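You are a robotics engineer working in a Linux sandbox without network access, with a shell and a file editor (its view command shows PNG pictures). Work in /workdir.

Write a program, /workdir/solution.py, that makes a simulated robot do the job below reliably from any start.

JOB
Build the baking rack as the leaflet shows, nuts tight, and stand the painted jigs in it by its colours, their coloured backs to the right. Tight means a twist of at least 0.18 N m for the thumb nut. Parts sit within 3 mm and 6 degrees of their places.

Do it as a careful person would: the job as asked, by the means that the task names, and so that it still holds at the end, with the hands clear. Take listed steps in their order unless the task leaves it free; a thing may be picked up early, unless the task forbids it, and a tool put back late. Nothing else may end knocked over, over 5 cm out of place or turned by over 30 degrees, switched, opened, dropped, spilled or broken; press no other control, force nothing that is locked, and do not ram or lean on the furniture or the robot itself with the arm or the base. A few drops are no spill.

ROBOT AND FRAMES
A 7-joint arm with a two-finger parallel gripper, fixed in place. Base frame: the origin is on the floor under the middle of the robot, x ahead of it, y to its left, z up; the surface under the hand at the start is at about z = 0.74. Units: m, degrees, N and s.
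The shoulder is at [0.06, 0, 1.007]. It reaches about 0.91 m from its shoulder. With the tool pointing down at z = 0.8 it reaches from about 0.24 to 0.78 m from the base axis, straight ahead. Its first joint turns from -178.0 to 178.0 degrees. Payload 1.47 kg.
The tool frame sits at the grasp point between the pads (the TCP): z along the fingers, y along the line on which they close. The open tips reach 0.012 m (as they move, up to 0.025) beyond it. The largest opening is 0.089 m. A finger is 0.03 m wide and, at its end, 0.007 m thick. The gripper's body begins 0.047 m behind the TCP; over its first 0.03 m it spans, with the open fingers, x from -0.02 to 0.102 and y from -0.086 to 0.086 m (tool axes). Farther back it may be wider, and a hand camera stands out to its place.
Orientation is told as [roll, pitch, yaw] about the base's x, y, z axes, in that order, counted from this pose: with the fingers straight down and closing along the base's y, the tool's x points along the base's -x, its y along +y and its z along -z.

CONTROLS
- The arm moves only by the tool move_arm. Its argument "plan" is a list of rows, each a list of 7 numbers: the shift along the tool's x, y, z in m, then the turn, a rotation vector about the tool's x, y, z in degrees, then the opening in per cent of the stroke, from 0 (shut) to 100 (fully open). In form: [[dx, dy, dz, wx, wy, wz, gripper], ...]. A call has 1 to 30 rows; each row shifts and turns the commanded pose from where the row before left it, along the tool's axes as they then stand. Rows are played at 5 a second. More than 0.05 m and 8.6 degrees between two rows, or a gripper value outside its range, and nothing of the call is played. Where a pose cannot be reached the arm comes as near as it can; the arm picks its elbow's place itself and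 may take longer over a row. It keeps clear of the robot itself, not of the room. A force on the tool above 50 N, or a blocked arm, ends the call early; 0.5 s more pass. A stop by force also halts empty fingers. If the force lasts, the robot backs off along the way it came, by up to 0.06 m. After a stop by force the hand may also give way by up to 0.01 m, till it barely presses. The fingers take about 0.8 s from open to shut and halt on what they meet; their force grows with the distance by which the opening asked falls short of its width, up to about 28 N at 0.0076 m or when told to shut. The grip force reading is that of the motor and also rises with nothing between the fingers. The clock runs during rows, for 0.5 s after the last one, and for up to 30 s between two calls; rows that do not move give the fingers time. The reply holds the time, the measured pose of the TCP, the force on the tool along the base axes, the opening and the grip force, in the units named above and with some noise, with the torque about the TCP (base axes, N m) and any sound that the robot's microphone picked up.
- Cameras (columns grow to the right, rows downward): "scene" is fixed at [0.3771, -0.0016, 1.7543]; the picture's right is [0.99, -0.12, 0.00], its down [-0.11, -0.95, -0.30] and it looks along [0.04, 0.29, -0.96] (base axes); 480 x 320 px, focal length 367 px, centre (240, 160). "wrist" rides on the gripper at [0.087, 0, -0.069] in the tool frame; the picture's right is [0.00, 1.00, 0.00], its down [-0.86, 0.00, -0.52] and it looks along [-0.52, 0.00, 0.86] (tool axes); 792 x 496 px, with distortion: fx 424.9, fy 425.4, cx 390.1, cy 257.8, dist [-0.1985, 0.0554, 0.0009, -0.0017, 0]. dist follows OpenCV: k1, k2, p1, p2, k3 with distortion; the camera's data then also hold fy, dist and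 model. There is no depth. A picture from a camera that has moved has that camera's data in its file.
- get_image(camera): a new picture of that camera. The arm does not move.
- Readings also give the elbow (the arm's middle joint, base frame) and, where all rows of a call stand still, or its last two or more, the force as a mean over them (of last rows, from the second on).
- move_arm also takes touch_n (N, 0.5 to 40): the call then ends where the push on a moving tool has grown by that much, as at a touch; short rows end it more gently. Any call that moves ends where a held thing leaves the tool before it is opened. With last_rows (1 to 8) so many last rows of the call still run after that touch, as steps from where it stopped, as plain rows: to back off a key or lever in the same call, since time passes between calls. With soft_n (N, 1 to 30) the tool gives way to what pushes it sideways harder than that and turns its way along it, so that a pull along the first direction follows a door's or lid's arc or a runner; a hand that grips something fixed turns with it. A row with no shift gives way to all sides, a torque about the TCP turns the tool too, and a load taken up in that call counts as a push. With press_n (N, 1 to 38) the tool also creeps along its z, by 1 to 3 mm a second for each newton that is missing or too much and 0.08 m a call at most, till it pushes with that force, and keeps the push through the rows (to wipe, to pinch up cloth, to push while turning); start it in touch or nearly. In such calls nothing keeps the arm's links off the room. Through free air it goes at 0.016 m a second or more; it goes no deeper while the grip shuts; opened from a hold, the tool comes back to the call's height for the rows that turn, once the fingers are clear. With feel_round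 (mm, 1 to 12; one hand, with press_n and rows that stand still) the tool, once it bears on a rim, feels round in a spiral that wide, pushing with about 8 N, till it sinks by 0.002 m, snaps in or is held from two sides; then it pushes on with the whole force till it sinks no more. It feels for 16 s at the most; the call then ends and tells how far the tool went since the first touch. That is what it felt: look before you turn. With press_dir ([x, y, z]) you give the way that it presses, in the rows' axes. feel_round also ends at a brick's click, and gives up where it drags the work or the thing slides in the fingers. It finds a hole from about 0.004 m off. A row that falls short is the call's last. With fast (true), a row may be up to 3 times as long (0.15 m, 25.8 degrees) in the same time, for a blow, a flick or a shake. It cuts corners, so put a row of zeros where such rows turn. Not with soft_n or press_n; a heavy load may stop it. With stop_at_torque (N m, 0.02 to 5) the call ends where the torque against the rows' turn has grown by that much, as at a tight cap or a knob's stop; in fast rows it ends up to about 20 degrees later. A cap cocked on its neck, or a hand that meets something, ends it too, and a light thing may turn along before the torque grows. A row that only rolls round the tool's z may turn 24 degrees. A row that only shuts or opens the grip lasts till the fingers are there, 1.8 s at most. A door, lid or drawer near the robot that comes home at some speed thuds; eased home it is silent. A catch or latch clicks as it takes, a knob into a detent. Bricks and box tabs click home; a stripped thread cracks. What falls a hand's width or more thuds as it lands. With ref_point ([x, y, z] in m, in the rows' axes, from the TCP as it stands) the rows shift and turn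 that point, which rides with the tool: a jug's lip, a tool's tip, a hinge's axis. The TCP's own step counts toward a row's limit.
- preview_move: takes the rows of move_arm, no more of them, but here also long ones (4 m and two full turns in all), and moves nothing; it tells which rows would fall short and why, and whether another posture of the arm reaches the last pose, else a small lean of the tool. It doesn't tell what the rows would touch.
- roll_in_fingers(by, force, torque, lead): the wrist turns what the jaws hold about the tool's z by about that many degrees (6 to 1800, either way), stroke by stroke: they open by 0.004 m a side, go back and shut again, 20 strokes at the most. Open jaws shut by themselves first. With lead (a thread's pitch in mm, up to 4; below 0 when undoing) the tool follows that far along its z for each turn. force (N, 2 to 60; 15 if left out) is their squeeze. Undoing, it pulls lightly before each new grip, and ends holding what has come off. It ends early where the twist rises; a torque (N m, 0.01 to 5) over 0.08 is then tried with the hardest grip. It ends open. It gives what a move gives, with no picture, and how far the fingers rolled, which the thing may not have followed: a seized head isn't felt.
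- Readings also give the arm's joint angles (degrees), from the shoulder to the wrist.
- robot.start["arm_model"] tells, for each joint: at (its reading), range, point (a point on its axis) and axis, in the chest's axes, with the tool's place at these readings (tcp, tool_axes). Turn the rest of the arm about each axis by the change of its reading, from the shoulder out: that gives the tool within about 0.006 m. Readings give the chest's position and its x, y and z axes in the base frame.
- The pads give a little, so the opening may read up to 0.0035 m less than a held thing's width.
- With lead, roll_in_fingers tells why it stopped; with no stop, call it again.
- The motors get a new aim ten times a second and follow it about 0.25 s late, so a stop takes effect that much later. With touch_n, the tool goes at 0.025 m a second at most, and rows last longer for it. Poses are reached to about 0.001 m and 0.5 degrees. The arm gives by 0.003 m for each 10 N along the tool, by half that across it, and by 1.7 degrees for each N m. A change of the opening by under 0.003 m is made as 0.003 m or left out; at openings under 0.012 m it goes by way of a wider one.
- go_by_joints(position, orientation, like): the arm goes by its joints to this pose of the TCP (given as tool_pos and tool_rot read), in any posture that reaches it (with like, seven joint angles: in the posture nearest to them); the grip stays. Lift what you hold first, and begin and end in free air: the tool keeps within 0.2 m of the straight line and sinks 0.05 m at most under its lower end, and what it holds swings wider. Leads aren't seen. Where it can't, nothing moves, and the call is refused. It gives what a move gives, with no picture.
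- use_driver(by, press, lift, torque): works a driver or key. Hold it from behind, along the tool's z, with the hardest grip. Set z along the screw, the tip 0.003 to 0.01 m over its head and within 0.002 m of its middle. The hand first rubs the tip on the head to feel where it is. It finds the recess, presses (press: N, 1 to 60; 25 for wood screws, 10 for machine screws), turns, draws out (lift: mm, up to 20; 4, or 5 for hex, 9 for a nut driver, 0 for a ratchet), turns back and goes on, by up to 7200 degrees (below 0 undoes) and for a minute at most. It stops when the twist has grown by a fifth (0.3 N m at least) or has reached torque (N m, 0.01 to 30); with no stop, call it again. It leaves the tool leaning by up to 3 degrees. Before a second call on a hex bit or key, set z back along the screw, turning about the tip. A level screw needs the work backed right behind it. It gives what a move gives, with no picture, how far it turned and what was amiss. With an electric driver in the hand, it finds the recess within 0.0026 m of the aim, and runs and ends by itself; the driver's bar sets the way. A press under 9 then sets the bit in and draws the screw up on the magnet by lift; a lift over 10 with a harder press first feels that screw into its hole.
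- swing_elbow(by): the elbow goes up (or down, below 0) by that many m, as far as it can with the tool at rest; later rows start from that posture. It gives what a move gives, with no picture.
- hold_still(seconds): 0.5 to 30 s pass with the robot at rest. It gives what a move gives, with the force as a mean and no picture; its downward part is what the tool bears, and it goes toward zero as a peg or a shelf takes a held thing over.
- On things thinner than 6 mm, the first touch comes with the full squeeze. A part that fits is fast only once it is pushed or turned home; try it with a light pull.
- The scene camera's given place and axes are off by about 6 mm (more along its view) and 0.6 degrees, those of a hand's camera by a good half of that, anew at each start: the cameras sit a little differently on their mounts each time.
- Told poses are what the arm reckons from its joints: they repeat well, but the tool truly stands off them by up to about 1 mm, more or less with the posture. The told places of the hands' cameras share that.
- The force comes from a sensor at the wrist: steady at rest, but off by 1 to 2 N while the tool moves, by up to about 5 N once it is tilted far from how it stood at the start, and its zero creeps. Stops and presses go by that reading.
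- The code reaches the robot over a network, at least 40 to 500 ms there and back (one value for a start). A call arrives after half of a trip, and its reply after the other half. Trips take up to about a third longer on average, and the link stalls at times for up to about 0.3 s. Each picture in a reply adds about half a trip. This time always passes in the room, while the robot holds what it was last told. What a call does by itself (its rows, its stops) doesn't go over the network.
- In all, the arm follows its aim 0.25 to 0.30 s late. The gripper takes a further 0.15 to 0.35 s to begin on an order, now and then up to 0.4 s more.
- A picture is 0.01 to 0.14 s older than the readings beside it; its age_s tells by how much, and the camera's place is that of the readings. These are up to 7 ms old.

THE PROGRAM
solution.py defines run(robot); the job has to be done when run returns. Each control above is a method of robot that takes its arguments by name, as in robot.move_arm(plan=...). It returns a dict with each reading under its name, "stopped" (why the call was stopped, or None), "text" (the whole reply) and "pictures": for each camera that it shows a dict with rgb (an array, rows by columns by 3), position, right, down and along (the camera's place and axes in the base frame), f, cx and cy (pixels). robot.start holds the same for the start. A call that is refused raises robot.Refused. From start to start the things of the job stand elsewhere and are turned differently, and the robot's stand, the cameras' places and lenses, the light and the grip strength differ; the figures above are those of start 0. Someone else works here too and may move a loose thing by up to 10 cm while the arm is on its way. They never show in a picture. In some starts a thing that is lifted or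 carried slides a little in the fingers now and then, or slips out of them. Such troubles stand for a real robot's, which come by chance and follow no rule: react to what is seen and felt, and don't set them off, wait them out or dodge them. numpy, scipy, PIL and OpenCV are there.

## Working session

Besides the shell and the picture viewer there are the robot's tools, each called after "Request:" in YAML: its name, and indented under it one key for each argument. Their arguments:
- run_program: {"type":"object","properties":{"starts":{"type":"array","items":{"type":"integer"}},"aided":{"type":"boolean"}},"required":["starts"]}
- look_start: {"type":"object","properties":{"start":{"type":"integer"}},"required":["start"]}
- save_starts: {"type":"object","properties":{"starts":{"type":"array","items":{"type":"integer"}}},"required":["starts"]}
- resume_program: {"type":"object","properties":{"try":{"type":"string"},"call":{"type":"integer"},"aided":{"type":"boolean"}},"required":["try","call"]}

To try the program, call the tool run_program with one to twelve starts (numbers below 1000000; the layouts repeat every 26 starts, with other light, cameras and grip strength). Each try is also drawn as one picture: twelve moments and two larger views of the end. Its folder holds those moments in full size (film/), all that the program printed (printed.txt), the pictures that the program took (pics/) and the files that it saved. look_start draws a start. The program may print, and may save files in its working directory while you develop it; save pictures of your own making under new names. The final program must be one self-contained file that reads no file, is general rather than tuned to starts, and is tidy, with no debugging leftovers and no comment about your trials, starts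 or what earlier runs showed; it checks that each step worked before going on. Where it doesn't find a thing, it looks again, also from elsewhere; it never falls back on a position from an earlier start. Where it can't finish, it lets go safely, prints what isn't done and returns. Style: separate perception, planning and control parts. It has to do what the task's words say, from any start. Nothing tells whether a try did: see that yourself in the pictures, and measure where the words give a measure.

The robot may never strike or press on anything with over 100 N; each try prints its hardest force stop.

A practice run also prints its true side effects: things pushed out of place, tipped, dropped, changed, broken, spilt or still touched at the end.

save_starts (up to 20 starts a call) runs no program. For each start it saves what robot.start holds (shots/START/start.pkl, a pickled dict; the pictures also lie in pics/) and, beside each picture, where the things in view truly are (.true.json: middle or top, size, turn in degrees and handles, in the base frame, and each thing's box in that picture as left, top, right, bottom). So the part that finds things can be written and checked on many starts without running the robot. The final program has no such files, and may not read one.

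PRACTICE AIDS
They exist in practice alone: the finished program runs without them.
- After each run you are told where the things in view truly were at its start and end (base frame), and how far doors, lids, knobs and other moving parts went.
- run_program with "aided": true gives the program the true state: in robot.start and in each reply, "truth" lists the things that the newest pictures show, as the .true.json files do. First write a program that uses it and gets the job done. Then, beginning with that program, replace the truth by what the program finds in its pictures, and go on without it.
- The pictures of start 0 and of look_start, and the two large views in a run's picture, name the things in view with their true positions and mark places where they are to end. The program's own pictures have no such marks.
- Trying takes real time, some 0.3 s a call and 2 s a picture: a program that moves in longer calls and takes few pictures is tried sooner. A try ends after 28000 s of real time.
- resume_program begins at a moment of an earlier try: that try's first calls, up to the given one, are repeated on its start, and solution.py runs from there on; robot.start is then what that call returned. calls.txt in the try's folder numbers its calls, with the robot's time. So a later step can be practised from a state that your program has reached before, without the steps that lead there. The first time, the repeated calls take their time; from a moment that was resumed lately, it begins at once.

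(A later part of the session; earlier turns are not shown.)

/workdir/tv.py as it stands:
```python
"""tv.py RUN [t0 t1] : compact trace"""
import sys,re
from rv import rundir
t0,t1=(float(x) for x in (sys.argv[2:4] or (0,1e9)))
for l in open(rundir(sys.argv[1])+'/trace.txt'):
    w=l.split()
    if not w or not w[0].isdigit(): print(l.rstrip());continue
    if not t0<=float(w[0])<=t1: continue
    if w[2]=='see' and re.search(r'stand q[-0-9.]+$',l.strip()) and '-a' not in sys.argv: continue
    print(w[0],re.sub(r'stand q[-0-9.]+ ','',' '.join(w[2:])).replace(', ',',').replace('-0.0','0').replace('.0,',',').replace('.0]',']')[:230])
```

```bash
cd /workdir && python tv.py 22_104 1460 1790 | cut -c1-220; awk '$1>1690 && $1<1740' runs/022_start104/moves.txt | cut -c1-200; cat rv.py | head -60
```

```text
1464 result [-51.9,36.2,104.2] q0.22 misfit 0.05
1464 PLAN 2 rear jig 1 :: pink jig@[179.3,-203.4,6.5] up02 q0.67 H62>29/5.8 (('edges',1),-30) pad[-10.5,4.3] open9
1472 see [117] ~bar[-0.9,0.9,0]q0.54 ~long spacer[-0.9,0.8,0]q0.43 ~long spacer[-0.8,1,0]q0.41 ~nut[-0.9,0.8,0]q0.42 ~nut[-0.8,1,0]q0.37 ~bronze jig[-0.8,0.9,0]q0.32 ~bronze jig[-0.9,0.8,0]q0.22 ~blue jig[-0.8,0.9,0]q0.3
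1472 ERR slotted bar@[-1,38,54]t0:ok
1480 aim err [-0.3,-0.6,1.6] tilt 91/90 yaw -1 q0.80
1485 grip w20.7 f28
1489 hold 119 [-0.5,0.3,1.4] [-12.2,-2.6,-23.9] q0.56
1489 true [0.6,-0.6,0.9] 1 seen [-3.8,0,1.9] 27 c1
1500 hold 120 [0,0,0] [0,0,0] q0.29
1500 true [-3.8,-1.3,2.5] 27 seen [-3.8,-1.3,2.5] 27 c5
1500 see [120] ~stand[0.5,-1.4,0]q0.58 ~bar[0.5,-1.4,0]q0.67 ~bar[0.5,-1.4,0]q0.54 ~long spacer[0.6,-1.4,0]q0.43 ~long spacer[0.5,-1.5,0]q0.41 ~short spacer[0.4,-1.4,0]q0.45 ~short spacer[0.6,-1.3,0]q0.28 ~nut[0.6,-1.4,0
1500 ERR baking stand@[-1,2,39]t0:[-0.4,-2.3,-0.2]/0 slotted bar@[-2,38,54]t0:[0.1,-2.8,-0.2]/0
1504 lower short 10.9 [1.4,-0.2,0.8] probe
1507 lower short 10.9 [1.6,0,0.7] probe
1510 lower short 11.0 [1.4,-0.3,0.4] probe
1510 seat False [-0.9,-1.2,25.4] [1.4,-0.3,0.4]
1512 hold 121 [0,0,0] [0,0,0] q06
1512 true [3.4,-1.4,-1.5] 2 seen [3.4,-1.4,-1.5] 2 c3
1512 ERR short spacer@[104,-34,20]t0:[-0.2,-2.4,-0.2]/0 slotted bar@[-1,-34,28]t0:[-0.9,-2.2,-0.2]/0 long spacer@[104,38,33]t0:[-0.1,-2.6,-0.2]/0 long spacer@[-108,37,33]t0:[0.4,-2.2,-0.2]/0
1518 hold 122 [-0.3,0.3,-0.2] [-12.1,1,-24] q0.47
1518 true [3.7,-1.1,-1.6] 2 seen [-4.1,-1,2.8] 27 c2
1518 see [122] ~green jig[-1.3,-0.6,-0.1]q0.56
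1521 hold 123 [0,0,0] [0,0,0] q0.26
1521 true [-3.4,-0.5,2.3] 27 seen [-3.4,-0.5,2.3] 27 c4
1521 see [123] ~green jig[1.2,0.6,0.5]q0.62
1521 ERR short spacer@[105,-35,20]t0:ok slotted bar@[-1,-34,28]t0:ok long spacer@[-108,37,33]t0:ok
1528 hold 124 [0,0,0] [0,0,0] q0.33
1528 true [-4.2,-0.9,3.5] 27 seen [-4.2,-0.9,3.5] 27 c4
1528 ERR slotted bar@[-1,-34,28]t0:[-0.9,-2.1,-0.2]/0 long spacer@[-108,38,33]t0:[0.1,-2.3,-0.2]/0
1532 lower short 11.2 [1.5,-0.1,0.5] probe
1535 lower short 10.8 [1.6,0,0.4] probe
1538 lower short 11.1 [1.5,0,1] probe
1541 lower short 11.1 [1.3,0.1,0.7] probe
1544 lower short 10.8 [1.6,0.1,0.8] probe
1544 seat False [-2.6,-2.7,25.3] [1.6,0.1,0.8]
1545 hold 125 [0,0,0] [0,0,0] q-0.17
1545 true [2.3,-1.4,0.1] 0 seen [2.3,-1.4,0.1] 0 c3
1545 ERR short spacer@[104,-34,20]t0:[0.1,-2.7,-0.2]/0 short spacer@[-108,-35,20]t0:[0.8,-2.2,-0.2]/0
1552 hold 126 [0,0,0] [0,0,0] q0.05
1552 true [3.1,-1.2,-1.3] 2 seen [3.1,-1.2,-1.3] 2 c2
1552 ERR short spacer@[-108,-35,20]t0:ok
1560 lower short 1.6 [0.6,0.7,0.5] <genexpr>
1560 seat True [-0.3,0,1.6] [0.6,0.7,0.5]
1571 see [127,128] ~green jig[1,0.9,1.1]q0.50 ~pink jig[-0.2,-0.8,1.5]q0.42
1571 ERR baking stand@[-1,2,39]t0:ok short spacer@[105,-35,20]t0:ok slotted bar@[0,-34,28]t0:ok long spacer@[105,37,33]t0:ok long spacer@[-107,37,33]t0:ok
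1571 PLAN 2 rear jig 1 :: pink jig@[-217.3,-2.8,67.7] up0.99 q0.42 F1>3/0.2 (('flanks',-1),0) pad[0,12] open9
1581 aim err [0.2,-1.3,1.9] tilt 8/7 yaw 1 q0.44
1587 grip w12.4 f28
1591 hold 131 [0,0,0] [0,0,0] q0.06
1591 true [-2.1,-1.7,1.6] 1 seen [-2.1,-1.7,1.6] 1 c4
1599 hold 132 [0,0,0] [0,0,0] q0.08
1599 true [-0.8,-1.8,0.8] 1 seen [-0.8,-1.8,0.8] 1 c4
1603 lower short 10.2 [1.4,-0.3,-0.4] probe
1605 lower short 11.5 [1.5,-0.1,0.2] probe
1612 lower short 2.4 [2,1.1,0.7] <genexpr>
1612 seat True [-0.5,-1.5,2.2] [2,1.1,0.7]
1622 result [-15.8,35.6,104.2] q0.30 misfit 0.11
1622 PLAN 1 rear jig 1 :: blue jig@[-128.2,-223.6,6.8] up0.00 q0.51 H62>29/6.4 (('edges',1),-30) pad[-10.5,4.3] open9
1630 ERR slotted bar@[-1,38,54]t0:ok
1637 see [136] ~stand[0.6,1.1,0]q0.51 ~bar[0.6,1.1,0]q0.67 ~bar[0.7,1.1,0]q0.54 ~long spacer[0.7,1.1,0]q0.43 ~short spacer[0.7,1.2,0]q0.28 ~nut[0.7,1.1,0]q0.42 ~nut[0.7,1.2,0]q0.48 ~green jig[0.3,2.8,0]q0.46 ~bronze jig[
1637 aim err [-0.5,-0.3,0.3] tilt 89/90 yaw -1 q0.63
1643 grip w20.7 f28
1647 hold 137 [-0.2,0.2,0.2] [-12.3,-2.8,-23.9] q0.52
1647 true [0.8,0.1,0.8] 1 seen [-3.9,0.5,3] 27 c1
1663 hold 138 [0,0.2,0] [0.1,0.1,-0.1] q0.37
1663 true [-4,-0.8,2.9] 28 seen [-4.1,-0.9,2.9] 28 c4
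1663 see [138] ~stand[0.6,-1.4,0]q0.58 ~holder[0.9,-0.9,0]q0.40 ~bar[0.5,-1.4,0]q0.67 ~bar[0.6,-1.5,0]q0.54 ~long spacer[0.8,-1.3,0]q0.43 ~long spacer[0.5,-1.6,0]q0.41 ~short spacer[0.4,-1.5,0]q0.45 ~short spacer[0.7,-1.
1663 ERR slotted bar@[-2,38,54]t0:[0.1,-2.7,-0.1]/0
1667 lower short 11.0 [1.2,0.2,0.8] probe
1670 lower short 10.8 [1.2,0.2,0.6] probe
1672 lower short 11.0 [1.3,0.2,0.8] probe
1672 seat False [-1.8,-1.7,25.5] [1.3,0.2,0.8]
1674 hold 139 [0,0,0] [0,0,0] q-0.13
1674 true [3.4,-0.9,-1.2] 3 seen [3.4,-0.9,-1.2] 3 c1
1674 see [139] ~green jig[-0.8,-3.7,0]q0.52
1674 ERR baking stand@[-2,2,39]t0:[-0.2,-2.6,-0.1]/0 short spacer@[105,-34,20]t0:[-0.1,-2.2,-0.1]/0 long spacer@[104,38,33]t0:[0,-2.5,-0.1]/0
1681 hold 140 [-0.2,0.2,-0.2] [-11.9,0.2,-24.1] q0.49
1681 true [3.5,-0.8,-1.4] 2 seen [-3.8,-0.6,2.5] 28 c1
1681 see [140] ~green jig[-1.8,-1.6,-1.6]q0.46
1681 ERR slotted bar@[-1,-34,28]t0:[-1.2,-2.1,-0.1]/0 long spacer@[-108,37,33]t0:[0.2,-2.2,-0.1]/0 green jig@[-211,-46,45]t6:[-2.2,-4,-1.9]/2
1684 hold 141 [0,0.1,0] [0,0,0] q0.35
1684 true [-3.6,-0.5,3] 27 seen [-3.6,-0.6,3.1] 27 c4
1684 see [141] ~green jig[1.8,1.5,1.7]q0.59
1684 ERR baking stand@[-1,1,39]t0:ok short spacer@[105,-35,20]t0:ok slotted bar@[-1,-35,28]t0:ok long spacer@[105,37,33]t0:ok long spacer@[-108,37,33]t0:ok green jig@[-210,-47,45]t6:ok
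1691 hold 142 [0.1,0,0.1] [0,0,0] q0.36
1691 true [-4.7,-1,3] 27 seen [-4.8,-1,2.9] 27 c4
1691 ERR baking stand@[-1,2,39]t0:[-0.2,-2.2,-0.1]/0
1695 lower short 11.0 [1,-0.2,1.2] probe
1698 lower short 11.1 [1,0.2,0.8] probe
1700 lower short 11.0 [1.1,0.1,0.8] probe
1704 lower short 8.7 [1.4,0.9,0.8] probe
1707 lower short 11.1 [1.1,0.1,1] probe
1707 seat False [-3.6,-2.9,25.6] [1.1,0.1,1]
1709 hold 143 [0,0,0] [0,0,0] q-0.18
1709 true [3.2,-1,-0.9] 2 seen [3.2,-1,-0.9] 2 c2
1709 ERR long spacer@[104,37,33]t0:[0.3,-2.2,-0.1]/0
1716 hold 144 [-0.3,0,0.1] [-12.7,2,-23.8] q0.49
1716 true [0.3,-0.7,0.2] 3 seen [-8.4,-0.7,4.9] 29 c2
1718 hold 145 [0,0.1,0] [0,0.1,0] q0.36
1718 true [-2.9,-1.1,2.2] 27 seen [-2.9,-1.2,2.2] 27 c5
1718 ERR long spacer@[104,37,33]t0:ok
1718 !! transfer Trouble the blue jig would not go into its place
1718 PRINT the blue jig would not go into its place
1727 hold 146 [0,0,0] [0,0,0] q0.22
1727 true [-5,-1.8,2.9] 27 seen [-5,-1.8,2.9] 27 c7
1727 see [146] ~short spacer[-0.2,-1.4,0]q0.28 ~nut[-0.2,-1.4,0]q0.48
1727 ERR short spacer@[104,-35,20]t0:[1.2,-1.9,-0.1]/0 short spacer@[-108,-34,20]t0:[0.5,-2.8,-0.1]/0 slotted bar@[-2,-34,28]t0:[-0.2,-2.4,-0.1]/0 long spacer@[-108,38,33]t0:[0.1,-2.6,-0.1]/0
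1731 lower short 3.3 [1.3,0.3,0.8] seat
1731 seat True [0.7,-0.1,2.3] [1.3,0.3,0.8]
1746 see [147,149] -blue jig ~stand[-0.8,1.2,-0.1]q0.59 ~bar[-0.9,1.3,-0.1]q0.67 ~bar[-0.7,1.1,-0.1]q0.54 ~long spacer[-0.4,1.4,-0.1]q0.43 ~long spacer[-1.1,0.7,-0.1]q0.41 ~short spacer[-1.3,1,-0.1]q0.45 ~short spacer[-0
1746 ERR baking stand@[-1,2,39]t0:ok slotted bar@[-1,38,54]t0:ok short spacer@[105,-35,20]t0:ok short spacer@[-107,-35,20]t0:ok slotted bar@[0,-34,28]t0:ok long spacer@[-107,37,33]t0:ok blue jig@[-42,-438,-675]t14:LOST
1781 ERR slotted bar@[-2,38,54]t0:[0,-2.2,-0.3]/0 pink jig@[-290,-235,5]t90:[0.6,-1.9,2.3]/1
1781 SEARCH lost 1
1781 PLAN 1 rear jig 1 :: None
1781 PRINT no move was found for: rear jig 1 (blue)
1690.7 move_arm 7 {'touch_n': 6} [47.4, 7.0, 87.7] [386.1, 427.4, 856.7] [1.2, 0.3, 0.1] w20.7  | 
1693.0 move_arm 4 {'touch_n': 8} [4.8, 0.7, 9.8] [385.9, 426.8, 846.1] [1.1, 0.2, 0.0] w20.7  | 
1694.7 move_arm 11 {'touch_n': 3.5} [6.2, 0.9, 11.4] [386.0, 427.2, 843.9] [1.0, -0.2, 1.2] w20.7 stopped in row 5: the force on the tool changed by as much a | 
1695.8 move_arm 2 {'touch_n': 8} [0.3, -0.6, -2.4] [386.5, 427.8, 845.3] [1.3, 0.3, -0.1] w20.7  | 
1697.6 move_arm 11 {'touch_n': 3.5} [6.2, 0.9, 11.4] [387.0, 428.7, 844.0] [1.0, 0.2, 0.8] w20.7 stopped in row 5: the force on the tool changed by as much a | 
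1698.8 move_arm 2 {'touch_n': 8} [-4.6, 1.1, 0.2] [384.4, 425.0, 845.4] [1.9, -0.4, -0.3] w20.7  | 
1700.5 move_arm 11 {'touch_n': 3.5} [6.2, 0.9, 11.4] [384.7, 425.1, 843.9] [1.1, 0.1, 0.8] w20.7 stopped in row 5: the force on the tool changed by as much a | 
1701.8 move_arm 3 {'touch_n': 8} [3.8, -2.1, -4.2] [388.3, 429.6, 846.0] [0.9, 0.1, -0.3] w20.7  | 
1703.9 move_arm 11 {'touch_n': 3.5} [6.2, 0.9, 11.4] [388.8, 429.6, 841.6] [1.4, 0.9, 0.8] w20.7 stopped in row 7: the force on the tool changed by as much a | 
1705.2 move_arm 3 {'touch_n': 8} [-9.0, 1.2, -0.2] [381.5, 424.3, 845.8] [1.3, 0.1, 0.0] w20.7  | 
1707.0 move_arm 11 {'touch_n': 3.5} [6.2, 0.9, 11.4] [381.9, 424.0, 844.0] [1.1, 0.1, 1.0] w20.7 stopped in row 5: the force on the tool changed by as much a | 
1708.7 move_arm 5 {} [-53.8, -8.5, -98.6] [381.3, 423.8, 956.3] [1.1, 0.0, -0.3] w20.7  | 
1711.1 go_by_joints 0 {}  [379.2, 433.3, 958.4] [1.1, 0.1, -0.2] w20.7  | 
1715.8 move_arm 7 {'touch_n': 6} [43.8, 7.1, 89.5] [379.5, 433.2, 857.6] [1.5, 0.3, 0.0] w20.7  | 
1718.3 move_arm 4 {} [-43.7, -7.0, -89.2] [379.6, 433.0, 956.5] [1.1, 0.2, -0.6] w20.7  | 
1721.4 go_by_joints 0 {}  [457.9, 98.4, 957.2] [1.3, 0.0, -0.4] w20.7  | 
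1727.4 move_arm 9 {'touch_n': 6} [57.8, 9.0, 117.2] [458.2, 99.0, 826.4] [1.1, 0.0, 0.0] w20.7  | 
1729.3 move_arm 1 {'touch_n': 6} [4.0, 0.6, 8.1] [458.3, 98.8, 817.6] [1.3, -0.1, -0.3] w20.7  | 
1730.8 move_arm 4 {'touch_n': 3} [2.6, 0.4, 5.4] [458.6, 98.5, 814.5] [1.3, 0.3, 0.8] w20.7 stopped in row 4: the force on the tool changed by as much a | 
1732.2 move_arm 1 {} [0.0, 0.0, 0.0] [458.6, 98.5, 814.5] [1.3, 0.3, 0.3] w29.6  | 
1733.7 move_arm 4 {} [-13.3, 0.0, -26.9] [457.0, 96.7, 844.4] [1.2, 0.1, 0.0] w29.6  | 
1735.0 move_arm 3 {} [-31.2, -4.8, -62.9] [456.4, 96.4, 914.9] [1.2, 0.1, 0.1] w29.6  | 
1737.0 move_arm 1 {} [0.0, 0.0, 0.0] [456.7, 96.6, 914.9] [1.2, 0.0, 0.1] w88.7  | 
1738.4 go_by_joints 0 {}  [484.0, 108.5, 946.8] [1.2, 0.2, 0.2] w88.7  | 
"""rv.py RUN n n n ... [-l] [-b] [-c x0,y0,x1,y1]: pictures with believed outlines (after; -b before), -l adds label maps"""
import sys,pickle,glob,cv2,numpy as np,os
sys.path.insert(0,'/workdir')
import sol as S,vis
SH={s.name:s for s in (S.STAND,S.BAR,S.HOLDER,S.PEG_BOARD,S.OTHER_BOARD,S.LEAFLET,S.FALLEN_BAR,*S.SMALL_PARTS)}
START=pickle.load(open('/workdir/shots/0/start.pkl','rb'))
def rundir(r): return glob.glob('/workdir/runs/%s*'%r)[0] if '_' not in r else '/workdir/runs/%03d_start%s'%(int(r.split('_')[0]),r.split('_')[1].replace('start',''))
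def things(snap):
    out=[]
    for name,T,built,held,q,i in snap:
        col=name.split()[0] if name.endswith('jig') and ' ' in name else ''
        t=S.Thing(SH['jig' if name.endswith('jig') else name],T,col);t.built_in=built;t.held=held;t.quality=q;t.id=i;out.append(t)
    return out
class Run:
    def __init__(s,r):
        s.d=rundir(r);s.log=pickle.load(open(s.d+'/log.pkl','rb'));s.files=sorted(f for f in glob.glob(s.d+'/pics/*_wrist.png') if not os.path.basename(f).startswith('000_'))
        s.files.sort(key=lambda f:int(os.path.basename(f).split('_')[0]))
        s.cam=S.WristCamera(START);s.cam.correction=s.log[-1]['corr'];s.cam.mount=S.inverse(s.log[0]['tool'])@s.log[0]['told']
    def rgb(s,n): return cv2.imread(s.files[n])[...,::-1]
    def view(s,n,label=True):
        v=S.View.__new__(S.View);v.camera=s.cam;v.told=s.log[n]['told'];v.tool=s.log[n]['tool'];v.n=n
        if label: v.labels=s.cam.labeller(s.rgb(n))
        return v
    def things(s,n,when='after'):
        e=s.log[n];return things(e.get(when,e['before']))
def draw(im,v,ths,k=1,col=None):
    for t in ths:
        if t.shape is S.LEAFLET: continue
        p=t.shape.outline(S.apply(S.inverse(t.pose),v.eye))[0];px,ok=v.project(S.apply(t.pose,p))
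        for x,y in px[ok]: cv2.circle(im,(int((x+.5)*k),int((y+.5)*k)),1,col or((0,0,255) if getattr(t,'held',0) else (0,255,0)),-1)
def sheet(tiles,cols,out='/workdir/v/a.png'):
    while len(tiles)%cols: tiles.append(tiles[0]*0)
    cv2.imwrite(out,np.vstack([np.hstack(tiles[i:i+cols]) for i in range(0,len(tiles),cols)]))
if __name__=='__main__':
    a=sys.argv[1:];R=Run(a[0]);crop=(0,0,792,496)
    if '-c' in a: i=a.index('-c');crop=eval(a[i+1]);del a[i:i+2]
    ns=[int(x) for x in a[1:] if x[0]!='-'];tiles=[];x0,y0,x1,y1=crop
    for n in ns:
        v=R.view(n,'-l' in a);im=R.rgb(n)[...,::-1].copy()
        if '-n' not in a: draw(im,v,R.things(n,'before' if '-b' in a else 'after'))
        ims=[im]+([np.array(vis.PAL,np.uint8)[v.labels[0]][...,::-1].copy()] if '-l' in a else [])
        for im in ims:
            im=im[y0:y1,x0:x1].copy();cv2.putText(im,str(n),(3,16),0,.6,(255,255,255),2);tiles.append(im)
    sheet(tiles,max(2,1600//(x1-x0)//2*2))
```

```bash
cd /workdir && cat oracle.py | head -120; for r in 104 105 107 108 109 114 117 118 120 121; do echo == $r; python tv.py 22_$r | grep -E "PLAN|true|seat" | awk '/PLAN/{e=($0~/edges/); if(e) printf "\n%s %s %s: ", $1, $(NF-5),$(NF-3); next} e&&/true/{printf "%s>%s ", $4, $7} e&&/seat/{printf "[%s] ", $3}'; echo; done
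```

```text
from scipy.optimize import linear_sum_assignment
_SH={'stand':STAND,'bar':BAR,'holder':HOLDER,'board':PEG_BOARD,'board2':OTHER_BOARD,'leaflet':LEAFLET,'short':SHORT_SPACER,'long':LONG_SPACER,'nut':NUT}
def mid(t): return apply(t.pose,(0,0,{BAR:.014,STAND:.039,FALLEN_BAR:.009}.get(t.shape,0)))
def tname(t): return {BAR:'slotted bar',FALLEN_BAR:'slotted bar',STAND:'baking stand',NUT:'thumb nut'}.get(t.shape,t.name.replace('jig','bait fish jig'))
def truth_of(part):
    sc=_W[0].scene;a=[t for t in sc.things if t.name==part.name];b=[t for t in _TR[0] if t['name']==tname(part)]
    if not b: return None
    i,j=linear_sum_assignment([[np.sqrt(distance(mid(t),u['centre'])) for u in b] for t in a])
    return next((b[y] for x,y in zip(i,j) if a[x] is part),None)
_fs=Scout.first_survey
_A=pickle.load(open('/workdir/fit2.pkl','rb'));_USE=[1]
def layout_of(truth):
    tb=[np.array(t['centre']) for t in truth if t['name'] in('slotted bar','baking stand')]
    return min(_A,key=lambda i:sum(min(distance(T[:2,3],c[:2]) for c in tb) for k,T,s in _A[i] if k in('bar','stand')))
def _ofs(w,survey=True):
    if survey: _fs(w)
    if not _USE[0]: return
    sc=w.scene;A=_A;i=layout_of(w.robot.start['truth'])
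    th=[Thing(_SH.get(k,JIG),T.copy(),'' if k in _SH else k) for k,T,s in A[i] if not(k=='nut' and s<.45)]
    L=[t for t in th if t.shape is LEAFLET][0];th.append(Thing(LEAFLET,L.pose@pose(p=(.62,0,0))))
    sc.things=th;sc.stand=sc.all(STAND)[0];sc.table=float(np.mean([t.pose[2,3] for t in th if t.shape in(STAND,BAR,HOLDER)]))
    for t in th:
        if t.shape in SMALL_PARTS and t.shape is not JIG: sc.settle(t)
    sc.lost=sc.missing();tr('ORACLE layout',i,'table %.1f'%(sc.table*1e3),[(t.name,round(distance(mid(t),u['centre'])*1e3,1)) for t in th if (u:=truth_of(t)) and distance(mid(t),u['centre'])>1.5e-3])
    _ON[0]=1
Scout.first_survey=_ofs;_ON=[0]
_fp=Scene.follow_part
def _ofp(sc,part,views):
    if not _ON[0]: return _fp(sc,part,views)
    u=truth_of(part);part.quality=1
    if u is None and (part.handled==0 or part.tight) or u and distance(mid(part),u['centre'])<1.6e-3 and(part.shape is not JIG or abs((heading(part.pose[:3,0])-u['yaw']+180)%360-180)<3 and abs(angle_between(part.pose[:3,2],Z)-u['tilt'])<4):
        part.views=part.views or views[:2];return False
    if u is None: return _fp(sc,part,views)
    old=part.pose;start=shifted(old,u['centre']-mid(part));B=Blocks(sc.others(part));V=nearest_views(views,np.array(u['centre']),B,4);part.pose=start
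    if part.shape is JIG:
        O=jig_options(u,old)
        if O: part.pose=max(O,key=lambda T:(fit(V,JIG,T,trust(.0005,3),(5,3),B)[1].quality if V else 0)+.1*(turn_between(T,old)<15))
        if O and V and not is_upright(part): part.pose=tpose(u,fit(V,JIG,part.pose,trust(.0005,2),(5,3),B)[0],trust(.01,3))[0]
    elif V:
        fits=[fit(V,part.shape,start,blocks=B)]+([search_pose(V,part.shape,part.centre,B,sc.seats())] if len(V)>1 else [])
        fits=[f for f in fits if distance(f[0][:3,3],u['centre'])<2e-3 and abs(abs(f[0][2,2])-abs(np.cos(np.radians(u['tilt']))))<.2]
        if fits: part.pose=max(fits,key=lambda f:f[1].quality)[0]
    sc.settle(part);part.pose=shifted(part.pose,u['centre']-mid(part)) if distance(mid(part),u['centre'])>1.9e-3 else part.pose
    part.views=V;return distance(old[:3,3],part.pose[:3,3])>3e-3
Scene.follow_part=_ofp
_fl=Scene.follow_large
def _ofl(sc,t,views):
    u=truth_of(t) if _ON[0] else None
    if not _ON[0]: return _fl(sc,t,views)
    if u is None or distance(mid(t),u['centre'])<1.3e-3 and not(t is sc.stand and t.handled):
        t.views=t.views or views[:1];return False
    if distance(mid(t),u['centre'])>4e-3 and u['tilt']<3:
        y=heading(t.pose[:3,0]);y+=(u['yaw']-y+90)%180-90;sc.move_large(t,flat_pose(*u['centre'][:2],t.pose[2,3]+u['centre'][2]-mid(t)[2],y));_fl(sc,t,views);return True
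    return _fl(sc,t,views)
Scene.follow_large=_ofl
_lm=Scene.look_for_more
def _olm(sc,views):
    if not _ON[0] or sc.missing()>sc.lost or len(sc.all(NUT))<4: _lm(sc,views)
Scene.look_for_more=_olm
_fh2=find_hold
def find_hold(view,shape,hold):
    h,q=_fh2(view,shape,hold);w=_W[0];w.held.pose=view.tool@inverse(hold);u=truth_of(w.held)
    if u is None: return (h if q>.55 or not _ON[0] else hold),q
    if shape is JIG:
        T,c=held_pose(u,view.tool,hold);A,B=view.tool@inverse(hold),view.tool@inverse(h);ax=view.tool[:3,:3].T
        tr('      true',mmv(ax@(apply(T,JIG_HOOK)-apply(A,JIG_HOOK))),round(turn_between(T,A)),'seen',mmv(ax@(apply(T,JIG_HOOK)-apply(B,JIG_HOOK))),round(turn_between(T,B)),'c%.0f'%c)
        if not _ON[0]: return h,q
        return (hold if turn_between(T,A)<5 and distance(T[:3,3],A[:3,3])<2.5e-3 else inverse(T)@view.tool),q
    e0=u['centre']-mid(w.held);e1=u['centre']-mid(replace(w.held,pose=view.tool@inverse(h)))
    tr('      true',mmv(e0),mmv(e1),u['tilt'],round(angle_between(w.held.pose[:3,2],Z)))
    if not _ON[0]: return h,q
    if np.linalg.norm(e0)<2e-3: return hold,q
    if np.linalg.norm(e1)<2e-3: return h,q
    return inverse(shifted(w.held.pose,e0))@view.tool,q
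_rec=Worker.recover
def _orec(w):
    if _ON[0] and w.held and w.arm.width<6e-3 and truth_of(w.held): w.held=None
    _rec(w)
Worker.recover=_orec
== 104

152 up07 T12>10/9.4: 4>27 1>1 [short] [True] 
1464 up02 H62>29/5.8: 1>27 27>27 [False] 2>2 2>27 27>27 27>27 [False] 0>0 2>2 [True] 
1622 up0.00 H62>29/6.4: 1>27 28>28 [False] 3>3 2>28 27>27 27>27 [False] 2>2 3>29 27>27 27>27 [short] [True] 
2118 up00 H45>44/7.4: 
2146 up01 H45>44/7.5: 
2174 up01 H31>59/7.5: 2>2 2>2 [True] 
2295 up0.00 H31>59/6.3: 2>2 2>2 [True] 
2450 up0.04 H28>59/4.8: 2>2 3>3 [True] 
== 105

1376 up0.02 H30>59/4.7: 2>2 1>1 [True] 
1538 up0.00 H45>44/6.0: 2>27 28>28 [False] 3>3 3>3 [False] 29>29 27>27 [False] 3>3 2>2 [True] 
1733 up0.08 T4>5/8.4: 1>1 1>1 [short] [True] 
1791 up00 H31>59/4.7: 1>1 1>1 [True] 
1932 up01 H16>74/7.0: 2>1 2>2 [True] 
2117 up0.06 H26>59/6.7: 4>4 2>2 [False] 26>26 24>24 [False] 3>3 5>5 [False] 27>27 26>26 [False] 8>8 13>13 [short] [True] 
2255 up0.02 H29>59/5.0: 1>1 3>3 [True] 
== 107

144 up01 T2>5/9.0: 0>0 [True] 
== 108

1336 up0.99 F3>5/0.2: [False] [False] [False] [False] [short] [True] 
1474 up0.02 S15>74/6.0: [True] 
1572 up01 H61>29/6.5: 1>27 27>27 [False] 0>0 2>28 28>28 28>28 [False] 3>3 3>28 28>28 27>27 [short] [True] 
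1704 up01 H61>29/6.0: 2>27 27>27 [False] 2>2 0>0 [False] 27>27 27>27 [False] 0>0 0>27 27>27 27>27 [short] [True] 
1834 up00 H61>29/6.1: 2>27 27>27 [False] 0>0 2>28 28>28 27>27 [False] 2>2 2>2 [True] 
2050 up0.04 H41>44/6.2: 5>5 21>21 [False] 7>7 7>7 [False] 21>21 21>21 [False] 7>7 7>7 [True] 
2323 up0.99 F3>5/0.2: 13>13 13>13 [False] 13>14 13>13 [False] 21>10 10>10 [False] 22>9 9>9 [False] 21>10 10>10 [short] [False] 22>11 11>11 [short] [False] 22>11 11>11 [short] [False] 22>11 10>10 [short] [False] 22>11 
2491 up0.02 H30>59/5.0: 2>2 0>0 [True] 
2599 up00 S31>59/8.1: 1>28 12>12 [short] [True] 
2663 up03 H32>59/5.2: 1>1 0>0 [True] 
2767 up0.01 T15>10/9.2: 2>2 2>2 [short] [True] 
2819 up0.00 H31>59/4.9: 1>1 1>1 [True] 
2955 up00 T1>5/9.6: 2>2 2>27 9>9 8>10 [short] [True] 
3025 up05 H33>59/5.3: 1>1 1>1 [True] 
== 109

154 up00 T1>5/9.4: 2>2 2>2 [short] [True] 
== 114

67 up0.12 H3>74/9.4: 28>28 31>31 [False] 5>5 6>6 [False] 31>31 34>34 [True] 
303 up0.01 T1>5/9.4: 0>27 5>5 [True] 
356 up00 H45>44/6.8: 2>3 1>1 [True] 
1791 up0.01 F14>74/3.3: 1>1 3>3 [True] 
1902 up0.02 H29>59/5.6: 3>3 2>2 [True] 
2019 up0.05 T3>5/8.6: 1>1 1>1 [short] [True] 
2068 up0.00 H30>59/5.3: 2>2 
2562 up02 H18>74/7.0: 1>1 2>2 [True] 
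2788 up00 H61>29/5.5: 
2879 up0.04 T2>5/8.9: 1>1 1>1 [short] [True] 
2946 up0.03 H29>59/4.9: 2>2 2>2 [True] 
3012 up0.99 F2>5/0.1: 11>11 11>11 [False] 17>17 17>17 [False] 17>17 17>17 [True] 
3403 up0.02 F14>74/5.6: 2>2 3>3 [True] 
3496 up0.02 T1>5/8.7: 
== 117

53 up09 T4>5/8.8: 3>3 3>3 [short] [True] 
118 up-0.16 H23>74/6.5: 
191 up01 T2>5/10.2: 1>1 0>0 [short] [True] 
334 up02 T2>5/13.9: 2>2 1>1 [short] [True] 
1833 up01 S31>59/5.9: 1>1 2>2 [True] 
1948 up01 H61>29/6.0: 5>5 8>8 [False] 29>29 29>29 [False] 10>10 12>12 [False] 30>30 28>28 [False] 15>15 14>14 [short] [True] 
2090 up0.02 S30>59/6.4: 2>2 1>1 [True] 
2243 up0.01 H46>44/5.3: 1>1 2>2 [True] 
2386 up03 T2>5/17.2: 2>2 2>2 [short] [True] 
2437 up0.00 H30>59/4.8: 2>2 2>2 [True] 
== 118

178 up01 T14>10/11.1: 1>27 2>1 [short] [True] 
== 120

110 up01 T1>5/10.0: 2>2 1>1 [short] [True] 
1397 up0.05 F12>74/5.4: [True] 
1448 up0.07 H27>59/5.5: 1>1 2>2 [True] 
1541 up03 H34>59/6.0: 3>3 1>1 [True] 
1671 up0.01 H29>59/5.9: 
1680 up01 S16>74/6.2: 1>1 2>2 [True] 
2006 up0.02 H15>74/8.1: 1>1 0>0 [True] 
2215 up06 H49>44/6.1: 2>2 2>2 [True] 
== 121

103 up0.03 T1>5/9.9: 2>2 2>2 [short] [True] 
1322 up0.01 H31>59/5.1: 2>2 1>1 [True] 
1431 up0.00 H31>59/5.3: 2>2 2>2 [True] 
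1677 up00 H31>59/4.8: 
1696 up00 H30>59/4.8: 1>1 1>1 [True] 
1792 up03 H32>59/4.7: 2>2 3>3 [True] 
```

```bash
cd /workdir && cat src/20_shapes* | sed -n 1,325p
```

```text
# ======================================================================================
# Models of the things (dimensions in millimetres)
# ======================================================================================

# What a pixel can show, one bit each.
(FLOOR, TABLE, WOOD, PAPER, PLATE, HOLDER_TOP, BAR_TOP, FLANK, HOLE, STUD, BRASS, BRASS_END, KNURL,
 NUT_TOP, BELLY, EYE, WIRE, BLUE, BRONZE, PINK, GREEN, FINGER) = (1 << bit for bit in range(22))
COLOURS = {"blue": BLUE, "bronze": BRONZE, "pink": PINK, "green": GREEN}
PAINT = BLUE | BRONZE | PINK | GREEN
BRIGHT_METAL = HOLDER_TOP | BAR_TOP
GREY_METAL = PLATE | FLOOR                        # from close by, the two look alike

PLATE_HEIGHT = 8
STUD_X = 106
BAR_HEIGHT, EAR_THICKNESS, BAR_WIDTH = 28, 10, 18
BAR_SLOTS = (-72, -36, 0, 36, 72)
HOLDER_HEIGHT = 30
HOLDER_SLOTS = tuple(itertools.product((-22, 22), (-92, -46, 0, 46, 92)))
NUT_HEIGHT, NUT_WIDTH = 15, 25
SPACER_WIDTH = 14
JIG_THICKNESS = 12
JIG_HEAD = np.array([-4.5, 0, 23]) * MM          # where a jig's head is thickest
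JIG_HOOK = np.array([4, 0, -38.5]) * MM          # the lowest point of its hook
JIG_IN_SLOT = pose(rot(Y, -7), np.array([-8.5, 0, 14]) * MM)   # seen from the mouth of the slot
JIG_ENTERING = pose(rot(Y, -4), np.array([-6, 0, 14]) * MM)    # with its hook in the slot's middle
JIG_EDGES = pose(rot(Y, 9), np.array([-4.6, 0, 22]) * MM)      # x runs across its head, belly to back
FACET_ANGLE = 13.5            # belly and back are ridges: pinched there, a jig spins onto a facet


def by_the_edges(hold):
    """Whether a tool with this pose in a jig's frame pinches its belly and its back."""
    return abs(hold[0, 1]) > 0.7


def spin_in(hold):
    x, y, _ = JIG_EDGES[:3, :3].T @ hold[:3, 1]
    return np.degrees(np.arctan(y / x))


def facet_of(hold):
    return 1 if spin_in(hold) > 0 else -1


def on_facet(hold, side):
    """The hold on a jig's edges once the jig has spun onto the facet on this side of its back."""
    return JIG_EDGES @ pose(rot(Z, side * FACET_ANGLE - spin_in(hold))) @ inverse(JIG_EDGES) @ hold


def circle(radius, z, centre=(0, 0), count=20):
    angles = np.arange(count) * 2 * np.pi / count
    return np.column_stack([centre[0] + radius * np.cos(angles),
                            centre[1] + radius * np.sin(angles), np.full(count, z)])


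def rectangle(half_x, half_y, z, centre=(0, 0)):
    return np.array([[centre[0] + a * half_x, centre[1] + b * half_y, z]
                     for a, b in ((1, -1), (1, 1), (-1, 1), (-1, -1))], float)


def spread_over(quads, spacing):
    """Points all over four-cornered faces, about `spacing` apart."""
    points = []
    for a, b, c, d in quads:
        u, v = (np.linspace(0, 1, int(max(distance(p, q), distance(r, s)) / spacing) + 2)[:, None]
                for p, q, r, s in ((a, b, d, c), (a, d, b, c)))
        near, far = a + u * (b - a), d + u * (c - d)
        points.append((near + v[:, None] * (far - near)).reshape(-1, 3))
    return np.vstack(points)


def thinned(points, spacing):
    cells = np.round(points / spacing).astype(int) @ (1, 1 << 16, 1 << 32)
    return points[np.unique(cells, return_index=True)[1]]


class Shape:
    """A surface of labelled faces. The labels in `body` together make up its silhouette."""

    def __init__(self, name, body=0):
        self.name, self.body = name, body
        self.faces, self.face_labels, self.edges = [], [], []
        self.boxes = []                           # (pose, half sizes) of its solid cores
        self.wire = np.zeros((0, 3))

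    def loft(self, rings, labels):
        """Joins rings that run anticlockwise, from the bottom to the top."""
        rings = np.array(rings, float) * MM
        rows, count = len(rings) - 1, rings.shape[1]
        labels = np.broadcast_to(np.reshape(labels, (rows, -1)), (rows, count))
        onward = np.roll(rings, -1, axis=1)
        quads = np.stack([rings[:-1], onward[:-1], onward[1:], rings[1:]], axis=2)
        normals = unit(np.cross(quads[:, :, 2] - quads[:, :, 0], quads[:, :, 3] - quads[:, :, 1]))
        self.faces += list(quads.reshape(-1, 4, 3))
        self.face_labels += list(labels.ravel())

        def side(i, j):
            return normals[i, j], labels[i, j], quads[i, j].mean(axis=0)

        for i, j in itertools.product(range(rows), range(count)):
            self.edges.append((rings[i, j], rings[i + 1, j], side(i, j), side(i, j - 1)))
            if i:
                self.edges.append((rings[i, j], onward[i, j], side(i, j), side(i - 1, j)))
        return self

    def block(self, half_x, half_y, bottom, top, top_label, side_label=0):
        self.solid((0, 0, (bottom + top) / 2), (half_x, half_y, (top - bottom) / 2))
        return self.loft([rectangle(0, 0, bottom), rectangle(half_x, half_y, bottom),
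                          rectangle(half_x, half_y, top), rectangle(0, 0, top)],
                         [side_label, side_label, top_label])

    def solid(self, centre, half_sizes, turn=None):
        self.boxes.append((pose(turn, np.array(centre) * MM), np.array(half_sizes) * MM))
        return self

    def lathe(self, profile, labels, centre=(0, 0), count=20):
        return self.loft([circle(radius, z, centre, count) for radius, z in profile], labels)

    def patch(self, rim, label, hole=False):
        """A flat outline that has `label` inside it or, if it is a hole, around it."""
        rim = np.array(rim, float) * MM
        middle = rim.mean(axis=0)
        normal = unit(np.cross(rim[1] - rim[0], rim[2] - rim[1]))
        for a, b in zip(rim, np.roll(rim, -1, axis=0)):
            toward = a + b - middle if hole else middle
            self.edges.append((a, b, (normal, label, toward), (normal, 0, toward)))
        return self

    def finish(self, spacing):
        """Samples the edges for fitting, the faces for searching and both for collision checks."""
        starts, ends = (np.array([edge[k] for edge in self.edges]) for k in (0, 1))
        normals, labels, middles = (np.array([[edge[2][k], edge[3][k]] for edge in self.edges])
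                                    for k in range(3))
        counts = np.ceil(np.linalg.norm(ends - starts, axis=1) / (spacing * MM) - 1e-6).astype(int)
        index = np.repeat(np.arange(len(counts)), counts)
        shares = np.concatenate([(np.arange(n) + 0.5) / n for n in counts if n])
        self.points = starts[index] + (ends - starts)[index] * shares[:, None]
        self.tangents = unit(ends - starts)[index]
        self.normals, self.labels = normals[index], labels[index]
        self.inward = unit(middles[index] - self.points[:, None])

        self.skin = thinned(np.vstack([spread_over(self.faces, spacing * 0.6 * MM), self.wire]), MM)

        faces, rng = np.array(self.faces), np.random.default_rng(0)
        areas = np.cross(faces[:, 2] - faces[:, 0], faces[:, 3] - faces[:, 1])
        sizes = np.cumsum(np.linalg.norm(areas, axis=1))
        index = np.searchsorted(sizes, (np.arange(100) + 0.5) / 100 * sizes[-1])
        self.marks = np.einsum("nk,nki->ni", rng.dirichlet(np.ones(4), 100), faces[index])
        self.mark_normals, self.mark_labels = unit(areas[index]), np.array(self.face_labels)[index]
        return self

    def outline(self, eye):
        """The edge samples at which a region ends, seen from `eye`.

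        Gives their points, their tangents, the directions into the region and its labels."""
        facing = np.einsum("nki,ni->nk", self.normals, unit(eye - self.points))
        side = np.argmax(np.where(self.labels != 0, facing, -1), axis=1)
        index = np.arange(len(side))
        labels, near, far = self.labels[index, side], facing[index, side], facing[index, 1 - side]
        silhouette = (near > 0) & (far <= 0)
        border = (near > 0.15) & (far > 0) & (self.labels[:, 0] != self.labels[:, 1])
        keep = (silhouette | border) & (labels != 0)
        labels = np.where(silhouette & ((labels & self.body) != 0), self.body, labels)
        along = np.diff(self.wire, axis=0)
        return (np.vstack([self.points[keep], self.wire[1:] - along / 2]),
                np.vstack([self.tangents[keep], unit(along)]),
                np.vstack([self.inward[index, side][keep], np.tile([0.6, 0.8, 0], (len(along), 1))]),
                np.concatenate([labels[keep], np.full(len(along), WIRE)]))


def make_stand():
    """x runs to the right and y to the rear, where the long studs are."""
    shape = Shape("stand").block(124.8, 62.3, 0, 7.7, GREY_METAL)
    for x, (y, top) in itertools.product((-STUD_X, STUD_X), ((36, 78), (-36, 52.2))):
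        shape.lathe([(2.9, 8), (2.9, top - 1), (1.9, top), (0, top)], [STUD] * 3, (x, y), 10)
    return shape.finish(3)


def make_bar():
    shape = Shape("bar").block(118, 9.1, BAR_HEIGHT - EAR_THICKNESS, BAR_HEIGHT, BRIGHT_METAL)
    shape.block(92.5, 9.1, 0, BAR_HEIGHT - EAR_THICKNESS, 0)
    for x in (-STUD_X, STUD_X):
        shape.patch(circle(3.45, BAR_HEIGHT, (x, 0), 12), BRIGHT_METAL, hole=True)
    for x in BAR_SLOTS:
        shape.patch(rectangle(12, 2.9, BAR_HEIGHT, (x, 0)), BRIGHT_METAL, hole=True)
    return shape.finish(3)


def make_fallen_bar():
    """A bar that lies on its side, with its top toward y."""
    half = np.array([(92.5, -14), (92.5, 4), (118, 4), (118, 14)])
    rim = np.vstack([half, half[::-1] * (-1, 1)])
    rings = [np.insert(ring, 2, z, axis=1) for ring, z in ((rim, 0), (rim, 18.2), (0 * rim + (0, 9), 18.2))]
    return Shape("fallen bar").solid((0, 0, 9), (92.5, 14, 9)).loft(rings, [0, BRIGHT_METAL | PLATE]).finish(3)


def make_holder():
    shape = Shape("holder").block(43.1, 110.1, 0, 30.2, BRIGHT_METAL)
    for centre in HOLDER_SLOTS:
        shape.patch(rectangle(12, 2.9, 30.2, centre), BRIGHT_METAL, hole=True)
    return shape.finish(3)


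def make_peg_board():
    shape = Shape("peg board", WOOD).block(53, 114.5, 0, 12, WOOD, WOOD)
    for centre in itertools.product((-25, 25), (-84, -28, 28, 84)):
        shape.lathe([(2.5, 12), (2.5, 19), (0, 19)], [0, 0], centre, 6)
    return shape.finish(3)


def make_other_board():
    """The board of the other job; what stands on it counts as one block."""
    shape = Shape("other board", WOOD).block(64, 125.5, 0, 12, WOOD, WOOD)
    return shape.loft([rectangle(48, 108, 12), rectangle(48, 108, 55), rectangle(0, 0, 55)], [0, 0]).finish(3)


def make_leaflet():
    """Its foot lies along x, and it leans back toward y."""
    lean = rot(X, 60)
    sheet = rectangle(210, 150, 0, (0, 156)) @ lean.T
    shape = Shape("leaflet").patch(sheet, PAPER).loft([sheet, sheet * 0 + sheet.mean(axis=0)], [0])
    shape.loft([rectangle(330, 10, 500, (0, 200)), rectangle(330, 0, 510, (0, 200))], [0])   # the wall
    return shape.solid(lean @ (0, 156, -3), (211, 156, 3), lean).finish(6)


def make_spacer(name, length):
    end = length / 2 - 0.2
    profile = [(0, -end), (3.2, -end), (7.05, -end), (7.05, end), (3.2, end), (0, end)]
    shape = Shape(name, BRASS | BRASS_END | HOLE)
    shape.length = length
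    shape.solid((0, 0, 0), (6.5, 6.5, length / 2 + 1))
    return shape.lathe(profile, [HOLE, BRASS_END, BRASS, BRASS_END, HOLE]).finish(2)


def make_nut():
    profile = [(0, -7.4), (2.9, -7.4), (7, -7.4), (7, -2.1), (12.1, -2.1), (12.4, -1.5),
               (12.4, 6.8), (12.1, 7.4), (2.9, 7.4), (0, 7.4)]
    shape = Shape("nut", KNURL | NUT_TOP | HOLE)
    shape.length = NUT_HEIGHT
    shape.solid((0, 0, 2.5), (11, 11, 6))
    return shape.lathe(profile, [HOLE] + [KNURL] * 6 + [NUT_TOP, HOLE], count=24).finish(2.5)


def make_jig():
    """z runs from the hook to the nose, x from the white belly to the coloured back."""
    sections = [                                 # z, back, belly, half thickness, paint line
        (-8.2, -4.2, -4.2, 0, -4.2), (-8.2, -2.1, -6.3, 2.1, -4.2), (-6.7, -1.3, -7.1, 2.9, -4.2),
        (-0.5, -1.4, -7, 2.8, -4.2), (0.5, -0.9, -7.5, 3, -4.2), (5, 1.8, -10.3, 4.3, -4.6),
        (10, 3.55, -12.6, 5.4, -5.3), (16, 5, -14.7, 5.9, -5.8), (22, 6.2, -15.4, 6.1, -5.9),
        (27, 7.05, -14.2, 6, -5.1), (31, 7, -11.5, 5.4, -3.5), (35, 6.6, -6.8, 4.2, -0.8),
        (38.3, 5.2, -1.3, 2.2, 2.4), (40, 3.25, 3.25, 0, 3.25)]
    rings = []
    for z, back, belly, thickness, line in sections:
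        middle, half = (back + belly) / 2, (back - belly) / 2
        edge = np.arccos((line - middle) / max(half, 1e-3))
        angles = np.concatenate([np.linspace(-edge, edge, 11)[:-1],
                                 np.linspace(edge, 2 * np.pi - edge, 11)[:-1]])
        rings.append(np.column_stack([middle + half * np.cos(angles), thickness * np.sin(angles),
                                      np.full(20, z)]))
    labels = np.full((len(rings) - 1, 20), PAINT)
    labels[4:, 10:] = BELLY
    shape = Shape("jig", PAINT | BELLY | EYE).loft(rings, labels)
    shape.solid((-4, 0, 20), (10, 6, 15))
    for turn in (-90, 90):
        shape.patch(circle(3.4, 5.9, count=10) @ rot(X, turn).T + (0, 0, 28.9), EYE)
    bend = np.radians(np.linspace(180, 360, 12))
    shape.wire = MM * np.vstack([
        np.linspace((-4.2, 0, -9), (-4.4, 0, -29.5), 10)[:-1],
        np.column_stack([4 + 8.4 * np.cos(bend), 0 * bend, -29.5 + 8.4 * np.sin(bend)]),
        np.linspace((12.4, 0, -29.5), (12.4, 0, -15), 7)[1:]])
    return shape.finish(2.5)


def fingertip(opening):
    """How far the fingers reach beyond the TCP."""
    return float(np.interp(opening, (0.02, 0.03, 0.04, 0.053, 0.07, 0.089),
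                           (0.025, 0.0246, 0.0237, 0.0217, 0.018, 0.012)))


def make_open_fingers():
    """The tips of the fully opened fingers, in the tool's frame."""
    shape = Shape("fingers", FINGER)
    for side in (0, 180):
        rings = [rectangle(half, depth, y, (0, -middle)) @ (rot(Z, side) @ rot(X, -90)).T
                 for half, depth, middle, y in ((0, 0, -7, 44.4), (14.3, 17, -6.8, 44.4),
                                                (14.7, 17, -6.1, 46.6), (14.7, 17, -6.1, 52.2),
                                                (0, 0, -7, 52.2))]
        shape.loft(rings, [FINGER] * 4)
    shape.edges = [edge for edge in shape.edges if max(edge[0][2], edge[1][2]) > 0]
    return shape.finish(1.5)


STAND, BAR, HOLDER, PEG_BOARD = make_stand(), make_bar(), make_holder(), make_peg_board()
OTHER_BOARD, LEAFLET, OPEN_FINGERS = make_other_board(), make_leaflet(), make_open_fingers()
LONG_SPACER, SHORT_SPACER = make_spacer("long spacer", 50), make_spacer("short spacer", 24)
NUT, JIG, FALLEN_BAR = make_nut(), make_jig(), make_fallen_bar()
BARS = (BAR, FALLEN_BAR)
SMALL_PARTS = (LONG_SPACER, SHORT_SPACER, NUT, JIG)


@dataclass(eq=False)
class Thing:
    shape: Shape
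    pose: np.ndarray
    colour: str = ""
    views: list = field(default_factory=list)     # the pictures that show it where it now is
    quality: float = 1.0                          # of its fit to them
    handled: float = 0                            # how often the hand has moved it
    doubts: int = 0                               # how often a last look has upset a plan for it
    failed_picks: list = field(default_factory=list)
    tight: bool = False
    built_in: bool = False

    @property
    def name(self):
        return f"{self.colour} {self.shape.name}".strip()

    @property
    def centre(self):
        return apply(self.pose, JIG_HEAD) if self.shape is JIG else self.pose[:3, 3]

    @property
    def skin(self):
        return apply(self.pose, self.shape.skin)
```

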